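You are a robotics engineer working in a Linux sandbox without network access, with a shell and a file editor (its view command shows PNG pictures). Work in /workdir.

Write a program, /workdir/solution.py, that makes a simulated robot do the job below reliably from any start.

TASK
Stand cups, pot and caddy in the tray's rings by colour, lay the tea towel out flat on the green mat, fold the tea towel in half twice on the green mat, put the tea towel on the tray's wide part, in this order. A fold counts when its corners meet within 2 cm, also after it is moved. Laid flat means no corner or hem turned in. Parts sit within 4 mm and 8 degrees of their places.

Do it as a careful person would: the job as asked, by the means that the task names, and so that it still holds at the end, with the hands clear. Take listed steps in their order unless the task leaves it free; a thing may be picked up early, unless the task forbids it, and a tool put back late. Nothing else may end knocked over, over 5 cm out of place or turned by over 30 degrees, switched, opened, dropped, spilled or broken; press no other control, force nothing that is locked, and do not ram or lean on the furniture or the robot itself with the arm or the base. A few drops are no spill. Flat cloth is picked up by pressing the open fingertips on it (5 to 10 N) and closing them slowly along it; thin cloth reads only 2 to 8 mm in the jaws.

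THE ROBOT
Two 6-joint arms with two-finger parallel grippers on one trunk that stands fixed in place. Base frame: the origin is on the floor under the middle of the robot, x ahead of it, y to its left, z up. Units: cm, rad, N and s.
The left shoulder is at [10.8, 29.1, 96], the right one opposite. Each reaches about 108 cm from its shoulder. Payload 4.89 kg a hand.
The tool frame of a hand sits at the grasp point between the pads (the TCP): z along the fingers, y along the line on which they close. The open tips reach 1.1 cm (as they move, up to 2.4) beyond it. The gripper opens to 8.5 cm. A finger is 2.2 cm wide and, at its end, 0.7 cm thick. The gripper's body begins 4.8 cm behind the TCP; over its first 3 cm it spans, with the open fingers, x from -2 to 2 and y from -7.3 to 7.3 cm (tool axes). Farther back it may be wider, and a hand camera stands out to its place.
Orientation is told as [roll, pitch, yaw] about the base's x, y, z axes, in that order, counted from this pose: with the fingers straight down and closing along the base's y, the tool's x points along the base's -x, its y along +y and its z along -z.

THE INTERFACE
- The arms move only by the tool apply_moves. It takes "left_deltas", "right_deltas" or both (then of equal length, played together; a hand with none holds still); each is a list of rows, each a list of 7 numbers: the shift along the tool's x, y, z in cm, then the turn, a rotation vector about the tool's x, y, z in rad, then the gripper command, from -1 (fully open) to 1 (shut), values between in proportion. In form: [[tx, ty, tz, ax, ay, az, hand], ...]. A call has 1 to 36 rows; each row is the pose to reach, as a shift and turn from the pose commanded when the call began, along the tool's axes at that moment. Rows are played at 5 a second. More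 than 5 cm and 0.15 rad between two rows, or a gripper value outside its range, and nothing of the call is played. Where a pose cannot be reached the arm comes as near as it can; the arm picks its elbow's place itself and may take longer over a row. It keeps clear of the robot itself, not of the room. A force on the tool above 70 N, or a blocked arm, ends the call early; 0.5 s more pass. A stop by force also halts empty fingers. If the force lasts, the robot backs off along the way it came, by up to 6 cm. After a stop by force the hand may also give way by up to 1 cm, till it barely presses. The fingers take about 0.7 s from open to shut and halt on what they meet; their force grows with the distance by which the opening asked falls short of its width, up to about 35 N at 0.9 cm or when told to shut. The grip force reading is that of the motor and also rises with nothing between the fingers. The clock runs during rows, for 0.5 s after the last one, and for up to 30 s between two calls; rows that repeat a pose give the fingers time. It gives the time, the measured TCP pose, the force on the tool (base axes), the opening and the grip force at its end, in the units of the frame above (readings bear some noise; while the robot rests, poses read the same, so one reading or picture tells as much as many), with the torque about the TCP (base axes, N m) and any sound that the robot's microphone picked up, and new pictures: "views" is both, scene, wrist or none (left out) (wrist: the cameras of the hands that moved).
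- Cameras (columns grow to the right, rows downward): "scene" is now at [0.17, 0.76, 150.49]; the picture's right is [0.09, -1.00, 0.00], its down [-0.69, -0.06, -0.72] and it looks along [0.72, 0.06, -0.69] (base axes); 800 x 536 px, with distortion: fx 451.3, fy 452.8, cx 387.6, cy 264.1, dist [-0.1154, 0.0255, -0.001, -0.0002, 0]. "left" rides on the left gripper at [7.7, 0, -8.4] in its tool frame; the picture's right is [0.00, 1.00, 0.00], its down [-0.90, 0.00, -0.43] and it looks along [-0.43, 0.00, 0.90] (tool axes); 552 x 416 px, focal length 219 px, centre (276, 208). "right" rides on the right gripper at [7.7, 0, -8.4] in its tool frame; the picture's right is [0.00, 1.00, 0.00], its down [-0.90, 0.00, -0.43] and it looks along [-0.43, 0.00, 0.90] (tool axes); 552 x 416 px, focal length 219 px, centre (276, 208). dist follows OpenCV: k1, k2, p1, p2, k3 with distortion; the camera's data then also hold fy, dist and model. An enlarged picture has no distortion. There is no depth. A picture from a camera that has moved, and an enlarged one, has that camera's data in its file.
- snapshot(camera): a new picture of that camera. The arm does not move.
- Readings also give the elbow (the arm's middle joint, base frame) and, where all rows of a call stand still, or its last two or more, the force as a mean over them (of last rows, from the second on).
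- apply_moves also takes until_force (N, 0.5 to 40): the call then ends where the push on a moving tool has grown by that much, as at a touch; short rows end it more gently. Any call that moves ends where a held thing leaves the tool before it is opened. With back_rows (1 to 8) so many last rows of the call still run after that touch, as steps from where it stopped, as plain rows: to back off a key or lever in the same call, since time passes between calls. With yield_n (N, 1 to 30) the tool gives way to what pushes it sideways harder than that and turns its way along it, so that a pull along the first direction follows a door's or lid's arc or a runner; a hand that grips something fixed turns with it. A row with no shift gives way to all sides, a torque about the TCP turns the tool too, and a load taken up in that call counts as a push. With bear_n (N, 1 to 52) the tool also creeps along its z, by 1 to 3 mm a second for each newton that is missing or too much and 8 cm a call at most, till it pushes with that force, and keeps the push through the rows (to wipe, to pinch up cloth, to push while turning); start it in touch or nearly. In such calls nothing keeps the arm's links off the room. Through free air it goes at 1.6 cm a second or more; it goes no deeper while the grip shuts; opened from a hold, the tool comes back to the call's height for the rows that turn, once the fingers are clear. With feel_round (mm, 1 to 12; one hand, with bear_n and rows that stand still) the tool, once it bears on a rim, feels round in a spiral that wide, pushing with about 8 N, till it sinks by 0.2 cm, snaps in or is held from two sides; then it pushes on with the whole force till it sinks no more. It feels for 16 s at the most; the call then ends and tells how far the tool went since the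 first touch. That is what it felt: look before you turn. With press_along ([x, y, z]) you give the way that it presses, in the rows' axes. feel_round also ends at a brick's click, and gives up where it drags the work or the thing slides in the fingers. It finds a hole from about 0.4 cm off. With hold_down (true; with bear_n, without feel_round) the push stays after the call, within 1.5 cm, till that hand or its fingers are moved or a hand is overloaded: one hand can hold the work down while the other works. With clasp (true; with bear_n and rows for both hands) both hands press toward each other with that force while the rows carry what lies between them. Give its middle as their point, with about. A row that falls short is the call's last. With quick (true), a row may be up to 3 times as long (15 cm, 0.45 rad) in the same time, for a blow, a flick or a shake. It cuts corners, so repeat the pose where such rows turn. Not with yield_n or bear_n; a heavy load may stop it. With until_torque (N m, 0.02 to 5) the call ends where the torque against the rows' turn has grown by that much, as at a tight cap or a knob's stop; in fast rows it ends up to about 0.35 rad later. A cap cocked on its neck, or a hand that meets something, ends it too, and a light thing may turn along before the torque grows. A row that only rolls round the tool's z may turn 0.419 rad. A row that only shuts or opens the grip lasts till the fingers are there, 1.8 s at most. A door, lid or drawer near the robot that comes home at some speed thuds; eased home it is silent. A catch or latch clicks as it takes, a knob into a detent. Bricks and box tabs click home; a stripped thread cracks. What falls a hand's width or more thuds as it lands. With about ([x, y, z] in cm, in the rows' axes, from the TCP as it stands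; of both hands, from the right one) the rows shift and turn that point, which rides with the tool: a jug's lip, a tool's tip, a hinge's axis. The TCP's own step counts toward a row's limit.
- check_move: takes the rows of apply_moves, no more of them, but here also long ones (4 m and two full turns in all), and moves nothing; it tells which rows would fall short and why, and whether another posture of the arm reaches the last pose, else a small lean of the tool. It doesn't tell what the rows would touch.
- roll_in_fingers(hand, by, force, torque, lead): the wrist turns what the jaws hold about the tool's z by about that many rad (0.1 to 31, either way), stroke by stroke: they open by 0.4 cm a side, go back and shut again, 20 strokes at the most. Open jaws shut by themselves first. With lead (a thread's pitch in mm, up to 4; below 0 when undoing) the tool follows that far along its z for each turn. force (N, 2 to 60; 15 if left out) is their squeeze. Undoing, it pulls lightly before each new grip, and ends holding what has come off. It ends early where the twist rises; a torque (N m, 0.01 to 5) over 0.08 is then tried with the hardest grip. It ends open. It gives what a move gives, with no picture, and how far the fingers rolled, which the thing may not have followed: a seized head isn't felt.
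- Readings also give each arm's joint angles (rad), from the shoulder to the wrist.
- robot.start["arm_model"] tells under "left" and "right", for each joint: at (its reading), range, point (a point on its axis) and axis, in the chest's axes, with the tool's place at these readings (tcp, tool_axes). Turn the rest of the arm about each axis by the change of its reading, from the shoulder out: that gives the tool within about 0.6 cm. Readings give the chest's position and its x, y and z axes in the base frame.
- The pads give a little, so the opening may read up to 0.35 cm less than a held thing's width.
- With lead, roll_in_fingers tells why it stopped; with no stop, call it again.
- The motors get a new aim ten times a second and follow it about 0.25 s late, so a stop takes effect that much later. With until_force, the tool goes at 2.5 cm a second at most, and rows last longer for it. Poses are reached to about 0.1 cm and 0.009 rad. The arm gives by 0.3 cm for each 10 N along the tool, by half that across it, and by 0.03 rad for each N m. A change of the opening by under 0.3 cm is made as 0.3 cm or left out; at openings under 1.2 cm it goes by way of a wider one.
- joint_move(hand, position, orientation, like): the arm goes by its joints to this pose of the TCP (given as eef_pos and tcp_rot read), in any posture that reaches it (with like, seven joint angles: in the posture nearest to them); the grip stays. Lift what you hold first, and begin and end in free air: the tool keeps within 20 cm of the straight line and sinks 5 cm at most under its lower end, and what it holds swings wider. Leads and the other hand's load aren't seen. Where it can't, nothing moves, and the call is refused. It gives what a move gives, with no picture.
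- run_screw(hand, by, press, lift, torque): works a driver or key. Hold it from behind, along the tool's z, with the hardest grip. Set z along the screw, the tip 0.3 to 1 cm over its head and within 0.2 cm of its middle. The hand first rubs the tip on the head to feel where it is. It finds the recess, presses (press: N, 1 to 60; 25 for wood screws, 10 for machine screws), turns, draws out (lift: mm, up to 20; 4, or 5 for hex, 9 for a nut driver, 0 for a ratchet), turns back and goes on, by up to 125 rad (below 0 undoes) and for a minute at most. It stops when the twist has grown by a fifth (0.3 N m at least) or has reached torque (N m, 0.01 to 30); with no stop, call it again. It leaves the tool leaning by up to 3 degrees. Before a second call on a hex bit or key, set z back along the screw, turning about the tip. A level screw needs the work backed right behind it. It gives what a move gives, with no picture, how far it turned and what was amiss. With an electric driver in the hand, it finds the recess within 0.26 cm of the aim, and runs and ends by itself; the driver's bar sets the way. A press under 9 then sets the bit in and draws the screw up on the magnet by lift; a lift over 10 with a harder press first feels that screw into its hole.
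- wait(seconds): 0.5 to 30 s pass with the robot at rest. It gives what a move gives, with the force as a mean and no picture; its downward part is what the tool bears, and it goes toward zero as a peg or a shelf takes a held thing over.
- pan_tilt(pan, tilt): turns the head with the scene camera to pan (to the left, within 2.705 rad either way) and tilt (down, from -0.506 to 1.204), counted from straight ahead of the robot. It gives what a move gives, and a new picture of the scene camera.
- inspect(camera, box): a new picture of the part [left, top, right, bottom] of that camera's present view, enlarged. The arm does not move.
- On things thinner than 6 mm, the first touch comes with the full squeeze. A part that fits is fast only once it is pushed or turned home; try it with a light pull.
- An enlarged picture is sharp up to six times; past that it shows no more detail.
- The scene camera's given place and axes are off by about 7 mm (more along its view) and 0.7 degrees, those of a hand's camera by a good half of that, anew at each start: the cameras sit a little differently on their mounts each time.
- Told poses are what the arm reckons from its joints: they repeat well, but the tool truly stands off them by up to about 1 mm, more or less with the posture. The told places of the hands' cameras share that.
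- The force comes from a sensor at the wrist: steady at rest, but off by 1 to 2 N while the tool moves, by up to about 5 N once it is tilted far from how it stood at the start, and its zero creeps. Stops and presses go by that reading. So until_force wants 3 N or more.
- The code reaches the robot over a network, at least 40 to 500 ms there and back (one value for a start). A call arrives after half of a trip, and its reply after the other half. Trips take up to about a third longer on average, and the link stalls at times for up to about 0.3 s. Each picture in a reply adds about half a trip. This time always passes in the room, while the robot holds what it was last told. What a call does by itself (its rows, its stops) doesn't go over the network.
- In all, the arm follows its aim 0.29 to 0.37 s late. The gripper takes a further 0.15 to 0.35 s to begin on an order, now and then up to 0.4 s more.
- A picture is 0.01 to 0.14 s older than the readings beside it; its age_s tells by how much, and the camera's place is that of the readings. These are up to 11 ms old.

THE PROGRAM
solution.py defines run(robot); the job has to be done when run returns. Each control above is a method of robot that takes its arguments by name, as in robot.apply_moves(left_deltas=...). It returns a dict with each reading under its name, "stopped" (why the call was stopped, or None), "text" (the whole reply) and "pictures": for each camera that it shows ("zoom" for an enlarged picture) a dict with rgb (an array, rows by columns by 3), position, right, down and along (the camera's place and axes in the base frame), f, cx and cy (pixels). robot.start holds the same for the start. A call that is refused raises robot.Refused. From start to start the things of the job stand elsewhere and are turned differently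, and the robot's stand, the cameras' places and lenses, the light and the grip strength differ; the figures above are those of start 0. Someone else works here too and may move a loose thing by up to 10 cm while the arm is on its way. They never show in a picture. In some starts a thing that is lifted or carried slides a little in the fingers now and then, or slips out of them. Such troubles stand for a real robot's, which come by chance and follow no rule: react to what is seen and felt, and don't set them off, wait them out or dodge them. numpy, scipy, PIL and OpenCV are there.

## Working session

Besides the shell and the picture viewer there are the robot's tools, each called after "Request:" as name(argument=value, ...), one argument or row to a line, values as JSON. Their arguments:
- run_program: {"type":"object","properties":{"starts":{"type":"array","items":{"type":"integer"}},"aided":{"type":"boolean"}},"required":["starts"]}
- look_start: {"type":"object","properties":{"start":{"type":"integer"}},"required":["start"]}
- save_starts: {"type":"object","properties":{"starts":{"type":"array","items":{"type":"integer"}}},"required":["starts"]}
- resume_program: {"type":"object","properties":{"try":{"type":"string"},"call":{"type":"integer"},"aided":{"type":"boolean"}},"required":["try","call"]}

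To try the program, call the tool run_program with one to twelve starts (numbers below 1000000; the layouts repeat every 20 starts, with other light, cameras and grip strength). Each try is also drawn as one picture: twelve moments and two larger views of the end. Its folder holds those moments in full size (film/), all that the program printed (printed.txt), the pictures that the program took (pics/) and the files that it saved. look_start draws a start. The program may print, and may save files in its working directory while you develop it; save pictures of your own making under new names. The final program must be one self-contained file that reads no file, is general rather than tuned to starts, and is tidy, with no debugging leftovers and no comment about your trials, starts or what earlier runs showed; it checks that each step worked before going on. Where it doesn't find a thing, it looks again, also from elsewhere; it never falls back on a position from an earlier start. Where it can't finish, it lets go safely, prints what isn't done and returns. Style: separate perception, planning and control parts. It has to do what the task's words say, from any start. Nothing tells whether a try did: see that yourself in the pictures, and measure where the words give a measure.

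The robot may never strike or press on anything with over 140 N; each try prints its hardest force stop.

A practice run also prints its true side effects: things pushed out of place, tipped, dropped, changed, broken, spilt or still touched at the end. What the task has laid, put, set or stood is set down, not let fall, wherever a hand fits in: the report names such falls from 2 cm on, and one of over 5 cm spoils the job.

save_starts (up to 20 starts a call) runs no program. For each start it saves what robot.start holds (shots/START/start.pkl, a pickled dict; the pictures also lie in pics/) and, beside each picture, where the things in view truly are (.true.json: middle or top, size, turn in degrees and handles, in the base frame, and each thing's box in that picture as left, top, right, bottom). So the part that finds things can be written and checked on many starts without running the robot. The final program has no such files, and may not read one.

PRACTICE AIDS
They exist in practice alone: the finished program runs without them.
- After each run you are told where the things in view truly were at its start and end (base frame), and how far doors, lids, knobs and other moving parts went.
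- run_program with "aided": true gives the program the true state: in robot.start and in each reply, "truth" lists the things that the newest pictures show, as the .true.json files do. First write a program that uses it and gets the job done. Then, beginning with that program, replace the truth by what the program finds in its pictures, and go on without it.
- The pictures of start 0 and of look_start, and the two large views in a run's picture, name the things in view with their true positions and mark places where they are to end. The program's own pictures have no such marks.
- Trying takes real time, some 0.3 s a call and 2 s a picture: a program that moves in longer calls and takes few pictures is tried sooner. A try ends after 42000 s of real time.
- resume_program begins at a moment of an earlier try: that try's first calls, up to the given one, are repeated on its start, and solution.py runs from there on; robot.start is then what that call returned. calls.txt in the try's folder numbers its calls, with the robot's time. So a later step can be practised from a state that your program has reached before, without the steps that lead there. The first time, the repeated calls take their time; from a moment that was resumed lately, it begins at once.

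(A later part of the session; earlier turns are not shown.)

View /workdir/tmp/m.png

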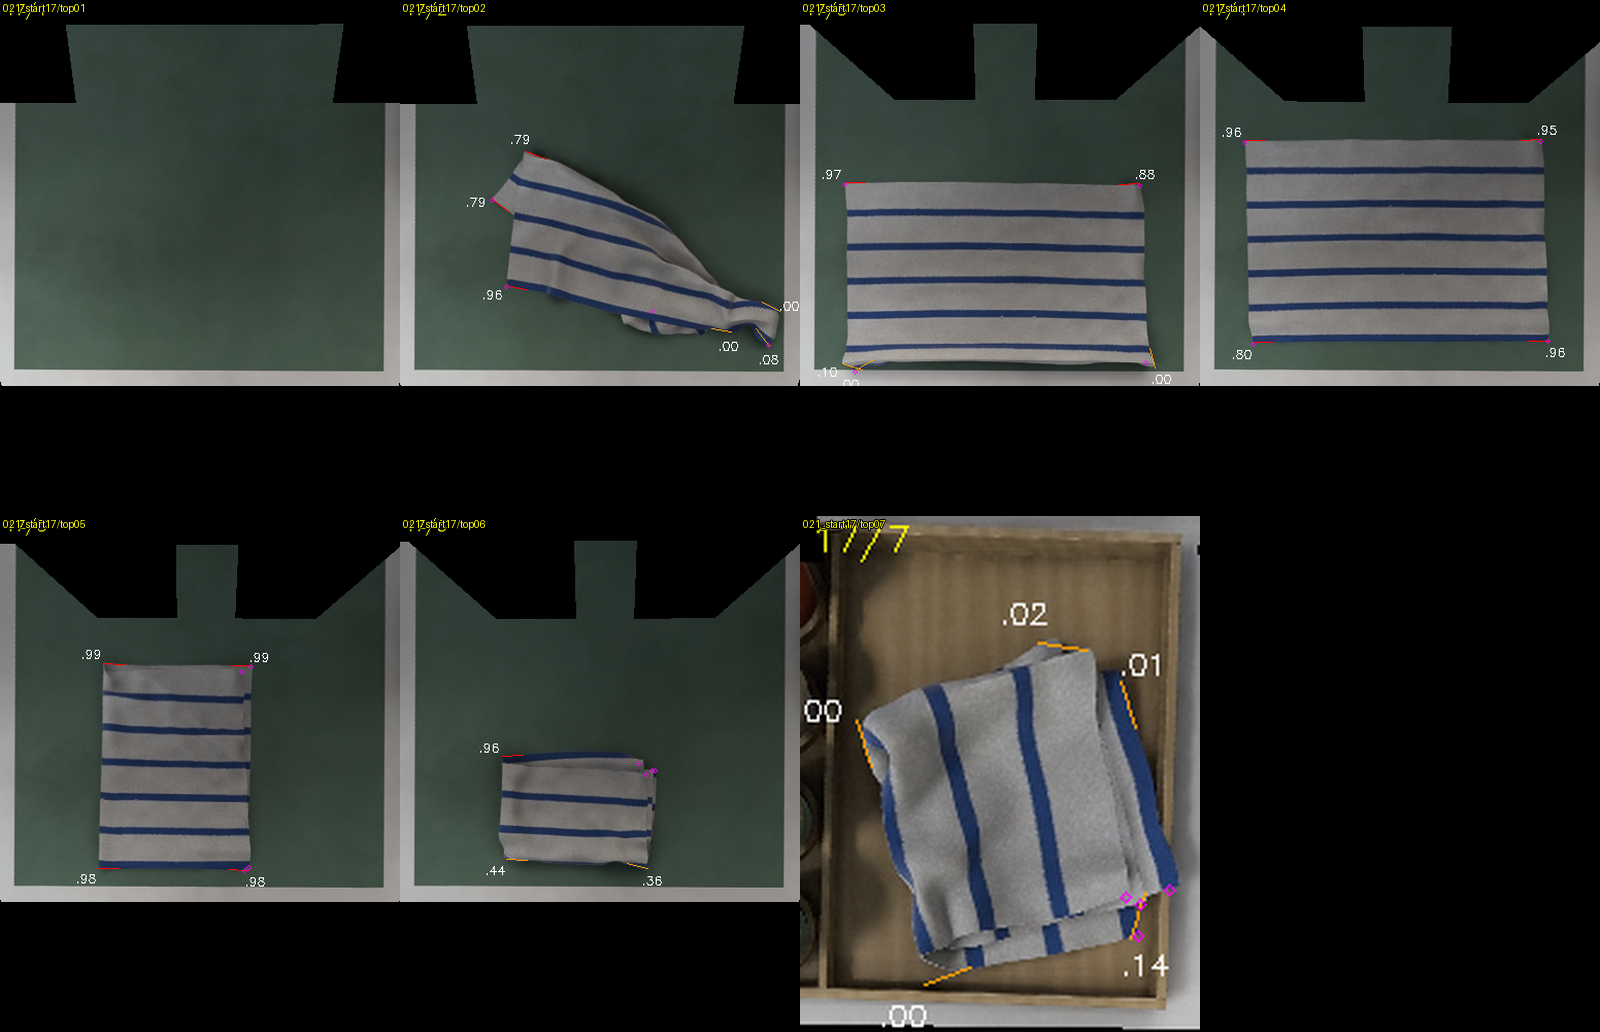

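```bash
cd /workdir; wc -l src/*; cat build.sh; ls exp tmp | head -150
```

```text
   16 src/00_head.py
  118 src/10_geometry.py
  140 src/20_camera.py
  116 src/22_mat.py
  120 src/24_outlines.py
  223 src/26_things.py
  160 src/30_towel.py
  105 src/40_reach.py
  102 src/42_grasps.py
  159 src/44_pinches.py
   77 src/46_tracks.py
  139 src/60_rig.py
   66 src/62_cloth.py
   89 src/70_table.py
  160 src/72_tea_set.py
  153 src/74_towel.py
  105 src/76_folds.py
   34 src/90_run.py
 2082 total
#!/bin/bash
# ./build.sh -> final solution.py ; ./build.sh dev [extra.py] -> with logging wrapper
cd /workdir
cat src/*.py > solution.py
if [ "$1" = dev ]; then
  sed '/^#EXTRA#/,$d' exp/dev.py >> solution.py
  shift; for f in "$@"; do cat "$f" >> solution.py; done
  sed '1,/^#EXTRA#/d' exp/dev.py >> solution.py
fi
python3 -m py_compile solution.py && wc -l solution.py; rm -rf __pycache__
exp:
base.py
cl.py
dev.py
e1.py
e2.py
e3.py
e4.py
e5.py
kin.py
x1.py
x2.py
x3.py
x4.py
x5.py
x6.py
x7.py
x8.py
x9.py
xl.py
y1.py
y2.py

tmp:
dry.py
k.py
lay.py
lg.sh
load.py
m.png
m0.png
m1.png
m2.png
m3.png
m7.pkl
mont.py
mounts.pkl
pl.sh
st.sh
sub.py
t1.py
t10.py
t11.py
t12.py
t2.py
t3.py
t4.py
t5.py
t6.py
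t7.py
t8.py
t9.py
t_edge.py
t_sp.py
t_towel.py
v.sh
```

```bash
cd /workdir; cat src/00* src/10* src/20* src/22* src/24*
```

```text
"""Sets a tea tray: cups, pot and caddy go into their rings, then the tea towel is spread on
the green mat, folded in half twice and laid on the tray's wide part.

Parts: geometry, perception, planning, control, and the job's steps. Units are cm, rad and N,
in the robot's base frame.
"""
import functools
import itertools
import math
from dataclasses import dataclass, replace

import cv2
import numpy as np
from scipy import ndimage, optimize
from scipy.spatial.transform import Rotation



# ======================================================================================
# Geometry
# ======================================================================================

UP = np.array([0.0, 0.0, 1.0])
TOOL_DOWN = np.diag([-1.0, 1.0, -1.0])


def unit(vector):
    vector = np.asarray(vector, float)
    return vector / max(np.linalg.norm(vector), 1e-9)


def distance(a, b):
    return float(np.linalg.norm(np.asarray(a, float) - np.asarray(b, float)))


def heading(angle):
    return np.array([math.cos(angle), math.sin(angle)])


def angle_of(vector):
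    return math.atan2(vector[1], vector[0])


def left_of(vector):
    return np.array([-vector[1], vector[0]])


def wrap(angle):
    return (angle + math.pi) % (2 * math.pi) - math.pi


def at_height(xy, z):
    """Points of the plane (any leading shape) as 3D points at height z."""
    xy = np.asarray(xy, float)[..., :2]
    return np.concatenate([xy, np.broadcast_to(z, xy.shape[:-1])[..., None]], axis=-1)


def turn(rotation_vector):
    return Rotation.from_rotvec(rotation_vector).as_matrix()


@dataclass
class Pose:
    """A hand's pose: fingers down, turned by yaw, then leaned the way `lean` points and by
    as many rad as it is long. The jaws close across the yaw's heading; the camera sits behind."""
    position: np.ndarray
    yaw: float = 0.0
    lean: np.ndarray = (0.0, 0.0)

    def __post_init__(self):
        self.position, self.lean = np.array(self.position, float), np.array(self.lean, float)
        self.axes = turn(at_height(-left_of(self.lean), 0.0)) @ turn(self.yaw * UP) @ TOOL_DOWN

    @classmethod
    def placing(cls, tool_point, place, yaw, lean):
        """The pose that puts a point given in tool axes at a place."""
        return cls(place - cls(np.zeros(3), yaw, lean).axes @ tool_point, yaw, lean)

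    @classmethod
    def from_readings(cls, position, roll_pitch_yaw, yaw_near):
        axes = Rotation.from_euler("xyz", roll_pitch_yaw).as_matrix() @ TOOL_DOWN
        lean = unit(axes[:2, 2]) * math.acos(min(1.0, -axes[2, 2]))
        upright = turn(at_height(left_of(lean), 0.0)) @ axes
        return cls(position, yaw_near + wrap(angle_of(-upright[:, 0]) - yaw_near), lean)

    def place_of(self, tool_points):
        return self.position + np.asarray(tool_points, float) @ self.axes.T

    def shifted(self, shift):
        return Pose(self.position + shift, self.yaw, self.lean)

    def raised_to(self, z):
        return Pose(at_height(self.position, z), self.yaw, self.lean)

    def toward(self, other, share):
        return Pose(self.position + share * (other.position - self.position),
                    self.yaw + share * (other.yaw - self.yaw),
                    self.lean + share * (other.lean - self.lean))

    def turn_to(self, other):
        """An upper bound on the angle turned on the way to another pose."""
        return abs(other.yaw - self.yaw) + distance(other.lean, self.lean)


@dataclass
class Rectangle:
    centre: np.ndarray
    along: np.ndarray
    length: float
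    width: float

    @classmethod
    def around(cls, points):
        """The smallest rectangle round the points; `along` follows its longer side."""
        centre, (first, second), degrees = cv2.minAreaRect(np.float32(points))
        along = heading(math.radians(degrees))
        if first < second:
            first, second, along = second, first, left_of(along)
        return cls(np.array(centre), along, first, second)

    def point(self, along, across):
        """The point at these shares (-1 to 1) of the half length and half width."""
        return (self.centre + along * self.length / 2 * self.along
                + across * self.width / 2 * left_of(self.along))

    def corners(self, grown=0.0):
        return np.array([self.point(a, b) + grown * (a * self.along + b * left_of(self.along))
                         for a, b in ((-1, -1), (1, -1), (1, 1), (-1, 1))])

    def margin(self, points):
        """How far inside the outline each point lies; negative outside."""
        offset = np.asarray(points, float)[..., :2] - self.centre
        return np.minimum(self.length / 2 - np.abs(offset @ self.along),
                          self.width / 2 - np.abs(offset @ left_of(self.along)))


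# ======================================================================================
# Perception: cameras
# ======================================================================================

FULLY_OPEN = 8.5


class View:
    """One picture with its camera's pose and lens; for a hand camera, the jaws' opening too."""

    def __init__(self, picture, mount=np.zeros(6), white=np.ones(3), opening=None):
        told_axes = np.array([picture["right"], picture["down"], picture["along"]], float).T
        self.axes = told_axes @ turn(mount[3:])
        self.position = np.array(picture["position"], float) + told_axes @ mount[:3]
        self.focal = np.array([picture["f"], picture.get("fy", picture["f"])], float)
        self.centre = np.array([picture["cx"], picture["cy"]], float) - 0.5
        self.distortion = np.array(picture.get("dist", np.zeros(5)), float)
        self.raw, self.white, self.opening = picture["rgb"], white, opening

    def rgb(self):
        """The picture without the camera's colour cast."""
        return np.float32(self.raw / self.white)

    def project(self, points):
        """Pixels of the points, and whether each is in the picture and clear of the hand."""
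        local = (np.asarray(points, float) - self.position) @ self.axes
        flat = local[..., :2] / np.maximum(local[..., 2:], 1e-3)
        x, y = flat[..., 0], flat[..., 1]
        seen = (local[..., 2] > 0) & (x * x + y * y < 2.5)
        if self.opening is not None:
            seen &= ~self.behind_hand(x, y)
        if self.distortion.any():
            k1, k2, p1, p2, k3 = self.distortion
            r2 = np.minimum(x * x + y * y, 2.5)
            radial = 1 + r2 * (k1 + r2 * (k2 + r2 * k3))
            flat = np.stack([x * radial + 2 * p1 * x * y + p2 * (r2 + 2 * x * x),
                             y * radial + p1 * (r2 + 2 * y * y) + 2 * p2 * x * y], axis=-1)
        pixels = flat * self.focal + self.centre
        seen &= ((pixels >= 0) & (pixels <= np.array(self.raw.shape[1::-1]) - 1)).all(axis=-1)
        return pixels, seen

    def behind_hand(self, x, y):
        """Whether the hand that carries this camera hides these directions of view."""
        gap = 0.087 * self.opening / 2 - 0.05
        outer = gap + 0.2 + 1.2 * np.maximum(y - 0.12, 0) + 2.0 * np.maximum(y - 0.3, 0)
        return (y > 0.68) | ((y > 0.12) & (np.abs(x) > gap) & (np.abs(x) < outer))

    def sample(self, image, points):
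        """Values of an image of this view at the points, and which of them are seen."""
        pixels, seen = self.project(points)
        listed = np.float32(pixels).reshape(-1, 2)
        padded = np.resize(listed, (-(-len(listed) // 1024), 1024, 2))
        values = cv2.remap(image, padded, None, cv2.INTER_LINEAR)
        values = values.reshape(-1, *image.shape[2:])[:len(listed)]
        return values.reshape(seen.shape + image.shape[2:]), seen


class TopView:
    """A rectangular piece of a level plane as if seen from straight above."""

    def __init__(self, view, low, high, z, cell):
        self.low, self.cell = np.asarray(low, float), cell
        shape = np.ceil((np.asarray(high) - self.low) / cell).astype(int)
        self.grid = self.place(np.moveaxis(np.indices(shape), 0, -1))
        self.rgb, self.seen = view.sample(view.rgb, at_height(self.grid, z))

    def place(self, index):
        return self.low + np.asarray(index) * self.cell

    def lookup(self, image, points):
        """Values of an image on this grid at the nearest cells; zero beyond its border."""
        index = np.rint((np.asarray(points)[..., :2] - self.low) / self.cell).astype(int)
        inside = ((index >= 0) & (index < image.shape[:2])).all(axis=-1)
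        index = index * inside[..., None]
        return image[index[..., 0], index[..., 1]] * inside


def chroma(rgb):
    """Log ratios green to red and blue to green: colour apart from brightness."""
    logs = np.log(np.maximum(rgb, 0) + 6.0)
    return logs[..., 1] - logs[..., 0], logs[..., 2] - logs[..., 1]


def is_green(rgb):
    over_red, blue_over = chroma(rgb)
    return (over_red > 0.1) & (blue_over < 0.02)


def is_blue(rgb):
    over_red, blue_over = chroma(rgb)
    return (blue_over > 0.2) & (over_red > 0.1)


def is_red(rgb):
    over_red, blue_over = chroma(rgb)
    return (over_red < -0.55) & (blue_over > -0.45)


def is_white(rgb):
    over_red, blue_over = chroma(rgb)
    return (np.abs(over_red + 0.03) < 0.13) & (np.abs(blue_over + 0.02) < 0.15)


def is_wood(rgb):
    over_red, blue_over = chroma(rgb)
    return (np.abs(over_red + 0.25) < 0.2) & (np.abs(blue_over + 0.5) < 0.25)


def white_of(colours):
    """A camera's colour cast, from colours of which the brighter ones are truly white."""
    colours = np.float32(colours).reshape(-1, 3)
    unclipped = colours[colours.max(axis=1) < 245]
    colours = unclipped if len(unclipped) > 20 else colours
    bright = colours[colours.min(axis=1) >= np.percentile(colours.min(axis=1), 85)]
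    return np.median(bright / np.maximum(bright.mean(axis=1, keepdims=True), 1), axis=0)


def disc(radius):
    size = 2 * int(round(radius)) + 1
    return cv2.getStructuringElement(cv2.MORPH_ELLIPSE, (size, size))


def opened(mask, radius):
    return cv2.morphologyEx(np.uint8(mask), cv2.MORPH_OPEN, disc(radius)) > 0


def closed(mask, radius):
    return cv2.morphologyEx(np.uint8(mask), cv2.MORPH_CLOSE, disc(radius)) > 0


def heaviest_patch(mask, weight=None):
    """The connected part of a mask with the most cells, or with the most weight."""
    labels, count = ndimage.label(mask)
    if count == 0:
        return mask
    sums = np.bincount(labels.ravel(), (mask if weight is None else weight & mask).ravel())
    return (labels == np.argmax(sums)) & mask


# ======================================================================================
# Perception: the mat, which also serves to calibrate the hand cameras
# ======================================================================================

WORKSPACE = (np.array([30.0, -75.0]), np.array([125.0, 75.0]))
MAT_SIZE = np.array([54.0, 52.0])


def guess_table_height(first, second):
    """The height at which two views agree best about where the green mat lies."""
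    def agreement(z):
        tops = [TopView(view, *WORKSPACE, z, 1.0) for view in (first, second)]
        both = tops[0].seen & tops[1].seen
        a, b = (is_green(top.rgb) & both for top in tops)
        return (a & b).sum() / ((a | b).sum() + 100)

    heights = np.arange(55.0, 92.0, 0.5)
    scores = [agreement(z) for z in heights]
    return float(heights[np.argmax(scores)]) if max(scores) > 0.5 else None


def find_mat(view, z):
    """The mat's outline, or None. `along` is the side that runs to the robot's left."""
    top = TopView(view, *WORKSPACE, z, 0.4)
    patch = heaviest_patch(opened(closed(is_green(top.rgb) & top.seen, 1), 10))
    if patch.sum() * top.cell ** 2 < 1200:
        return None
    rough = Rectangle.around(top.grid[opened(patch, 25) if opened(patch, 25).any() else patch])
    along = max((rough.along, left_of(rough.along)), key=lambda axis: abs(axis[1]))
    axes = np.array([along, left_of(along)]) * np.sign(along[1])
    local = top.grid[patch] @ axes.T
    ends = []
    for axis in (0, 1):
        lanes = np.rint(local[:, 1 - axis]).astype(int)
        labels, names = lanes - lanes.min() + 1, np.unique(lanes - lanes.min() + 1)
        ends.append([np.median(extreme(local[:, axis], labels, names))
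                     for extreme in (ndimage.minimum, ndimage.maximum)])
    ends = np.array(ends)
    return Rectangle(ends.mean(axis=1) @ axes, axes[0], *(ends[:, 1] - ends[:, 0] + top.cell))


def mat_border(mat, step=0.7):
    """Points along the mat's four sides, with their outward normals and side numbers."""
    points, normals, sides = [], [], []
    corners = mat.corners()
    for side, (start, end) in enumerate(zip(corners, np.roll(corners, -1, axis=0))):
        shares = np.arange(2.0, distance(start, end) - 2.0, step) / distance(start, end)
        points += list(start + shares[:, None] * (end - start))
        normals += [-left_of(unit(end - start))] * len(shares)
        sides += [side] * len(shares)
    return np.array(points), np.array(normals), np.array(sides)


def table_white(views, mat, z):
    """A camera's colour cast, from the white table top round the mat."""
    points, normals, _ = mat_border(mat)
    beside = at_height([points + offset * normals for offset in (1.5, 2.0, 2.5)], z)
    samples = [view.sample(view.raw, beside) for view in views]
    colours = np.float32(np.concatenate([values[seen] for values, seen in samples]))
    colours = colours[(colours.max(axis=1) < 245) & (colours.min(axis=1) > 70)]
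    if len(colours) < 30:
        return white_of(views[0].raw)
    return np.median(colours / colours.mean(axis=1, keepdims=True), axis=0)


def mat_edge_pixels(view, mat, z, reach):
    """Pixels where a view shows the step from mat to table, with their side numbers."""
    points, normals, sides = mat_border(mat)
    offsets = np.arange(-reach - 0.6, reach + 0.6, 0.05)
    lines = points[:, None] + offsets[:, None] * normals[:, None]
    colours, seen = view.sample(view.rgb, at_height(lines, z))
    rise = ndimage.gaussian_filter1d(colours[..., 0], 2.0, axis=1, order=1)
    peak = np.argmax(rise[:, 12:-12], axis=1) + 12
    rows = np.arange(len(points))
    inner, outer = colours[rows, peak - 12], colours[rows, peak + 12]
    good = (seen.all(axis=1) & is_green(inner) & ~is_green(outer)
            & (outer[:, 0] > 1.4 * inner[:, 0]))
    near_peak = np.abs(np.arange(len(offsets)) - peak[:, None]) <= 8
    weights = np.maximum(rise - 0.3 * rise[rows, peak, None], 0) * near_peak + 1e-9
    found = points + normals * (weights @ offsets / weights.sum(axis=1))[:, None]
    return view.project(at_height(found[good], z))[0], sides[good]


def calibrate_mount(pictures, white, opening, mat, z):
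    """How a camera truly sits, from its pictures of the mat's edges.

    Returns its shift and turn, the mat's outline (refined if there are several pictures), and
    the typical misfit in pixels. How far blur shifts the edges is fitted along with them.
    """
    doubt = 2.0 if len(pictures) > 1 else 1e-3
    spread = np.array([0.5] * 3 + [0.008] * 3 + [0.2, doubt, doubt, 0.02 * doubt])

    def outline_after(change):
        return Rectangle(mat.centre + change[7:9], heading(angle_of(mat.along) + change[9]),
                         *MAT_SIZE)

    def misfits(change, edges):
        corners, parts = at_height(outline_after(change).corners(), z), []
        for picture, (pixels, sides) in zip(pictures, edges):
            view = View(picture, change[:6])
            lines = np.cross(corners - view.position, np.roll(corners, -1, 0) - view.position)
            lines = lines @ view.axes
            lines /= np.linalg.norm(lines[:, :2], axis=1, keepdims=True)
            parts.append((at_height(pixels - view.centre, view.focal[0]) * lines[sides]).sum(axis=1))
        return np.concatenate(parts) - change[6]

    change = np.zeros(len(spread))
    for reach, scale in ((4.0, 2.0), (1.5, 0.7), (0.5, 0.3)):
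        edges = [mat_edge_pixels(View(picture, change[:6], white, opening), outline_after(change),
                                 z, reach) for picture in pictures]
        change = optimize.least_squares(lambda c: np.r_[misfits(c, edges), 0.3 * c / spread],
                                        change, loss="soft_l1", f_scale=scale, x_scale=spread).x
    rest = np.abs(misfits(change, edges))
    return change[:6], outline_after(change), np.median(rest) if len(rest) > 80 else math.inf


# ======================================================================================
# Perception: matching the outlines of known shapes to a picture's edges
# ======================================================================================

class Edges:
    """The colour edges of a view, blurred to about `grain` cm at the distance of `near`."""

    def __init__(self, view, near, grain):
        self.view = view
        self.pixels_per_cm = view.focal[0] / distance(view.position, near)
        blur = max(0.8, grain * self.pixels_per_cm)
        smooth = cv2.GaussianBlur(np.log(view.rgb + 25.0), (0, 0), max(0.8, blur / 2))
        dx, dy = (cv2.Sobel(smooth, cv2.CV_32F, *order) for order in ((1, 0), (0, 1)))
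        tensor = np.dstack([(dx * dx + dy * dy).sum(axis=2), (dx * dx - dy * dy).sum(axis=2),
                            2 * (dx * dy).sum(axis=2)])
        self.tensor = cv2.GaussianBlur(tensor, (0, 0), blur / 2)
        noise = 1.5 * np.median(self.tensor[..., 0]) + 1e-4
        self.direction = np.float32(self.tensor[..., 1:] / (self.tensor[..., :1] + noise))

    def normals(self, points, tangents):
        step = self.view.project(points + 0.05 * tangents)[0] - self.view.project(points)[0]
        step /= np.maximum(np.linalg.norm(step, axis=-1, keepdims=True), 1e-9)
        return np.stack([-step[..., 1], step[..., 0]], axis=-1)

    @staticmethod
    def doubled(normals):
        x, y = normals[..., 0], normals[..., 1]
        return np.stack([x * x - y * y, 2 * x * y], axis=-1)

    def agreement(self, points, tangents, shifts):
        """For each shift of an outline: summed edge agreement, and how many points are seen."""
        wanted = self.doubled(self.normals(points, tangents))
        found, seen = self.view.sample(self.direction, points + shifts[:, None])
        return ((found * wanted).sum(axis=-1) * seen).sum(axis=-1), seen.sum(axis=-1)

    def nearest(self, points, tangents, reach):
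        """The strongest edge within reach across each outline point: pixel, normal, weight."""
        pixels, seen = self.view.project(points)
        normals = self.normals(points, tangents)
        offsets = np.linspace(-1, 1, 25) * max(reach * self.pixels_per_cm, 1.5)
        lines = np.float32(pixels[:, None] + offsets[:, None] * normals[:, None])
        wanted = self.doubled(normals)[:, None]
        across = (cv2.remap(self.tensor, lines, None, cv2.INTER_CUBIC)[..., 1:] * wanted).sum(-1)
        aligned = (cv2.remap(self.direction, lines, None, cv2.INTER_LINEAR) * wanted).sum(-1)
        peaks = (across >= np.roll(across, 1, axis=1)) & (across >= np.roll(across, -1, axis=1))
        peaks[:, [0, -1]] = False
        merit = peaks * np.maximum(across, 0) ** 0.25 * (1.2 - (offsets / offsets[-1]) ** 2)
        rows, best = np.arange(len(points)), np.argmax(merit, axis=1)
        weights = np.maximum(aligned[rows, best], 0) * peaks[rows, best] * seen
        return lines[rows, best], normals, weights


def best_agreement(edge_maps, outline_in, shifts):
    """Mean agreement (-1 to 1) of an outline over several views, for each shift."""
    total, count = np.zeros(len(shifts)), np.zeros(len(shifts))
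    for edges in edge_maps:
        points, tangents = outline_in(edges.view)
        if len(points):
            agreement, seen = edges.agreement(points, tangents, shifts)
            total += agreement / len(points)
            count += seen / len(points)
    return total / np.maximum(count, 0.6 * len(edge_maps))


def fit_outline(edge_maps, outline_in, moved, pose, reaches):
    """Refines a pose. outline_in(view, pose) gives the outline's points and tangents there,
    and moved(points, pose, change) the same points after a small change of the pose."""
    pose = np.array(pose, float)
    for reach in reaches:
        matches = []
        for edges in edge_maps:
            points, tangents = outline_in(edges.view, pose)
            if len(points):
                matches.append((edges, points, *edges.nearest(points, tangents, reach)))

        def misfits(change):
            parts = [weights / edges.pixels_per_cm * (normals * (
                edges.view.project(moved(points, pose, change))[0] - pixels)).sum(axis=1)
                for edges, points, pixels, normals, weights in matches]
            return np.concatenate(parts + [0.02 * change])

        pose = pose + optimize.least_squares(misfits, np.zeros(len(pose)), loss="cauchy",
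                                             f_scale=reach / 4).x
    return pose


def circle(centre, radius, count):
    """Points and tangents of a level circle."""
    angles = np.arange(count) * 2 * math.pi / count
    outward = at_height(np.stack([np.cos(angles), np.sin(angles)], axis=1), 0.0)
    return centre + radius * outward, np.cross(UP, outward)


def silhouette(view, foot, profile, count):
    """Points and tangents along the outer outline of a convex, upright, round body."""
    cloud = np.concatenate([circle(foot + z * UP, radius, 48)[0] for z, radius in profile])
    local = (cloud - view.position) @ view.axes
    if local[:, 2].min() < 1:
        return np.zeros((0, 3)), np.zeros((0, 3))
    flat = np.float32(1000 * local[:, :2] / local[:, 2:])
    order = cv2.convexHull(flat, returnPoints=False)[:, 0]
    order = np.append(order, order[0])
    travelled = np.r_[0, np.cumsum(np.linalg.norm(np.diff(flat[order], axis=0), axis=1))]
    stations = (np.arange(count) + 0.5) * travelled[-1] / count
    piece = np.searchsorted(travelled, stations) - 1
    share = (stations - travelled[piece]) / np.diff(travelled)[piece]
    steps = np.diff(cloud[order], axis=0)[piece]
    return (cloud[order[piece]] + share[:, None] * steps,
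            steps / np.linalg.norm(steps, axis=1, keepdims=True))


def joined(outlines):
    return tuple(np.concatenate(part) for part in zip(*outlines))


def square_of_shifts(reach, step):
    line = np.arange(-reach, reach + step / 2, step)
    return at_height(np.array(list(itertools.product(line, line))), 0.0)
```

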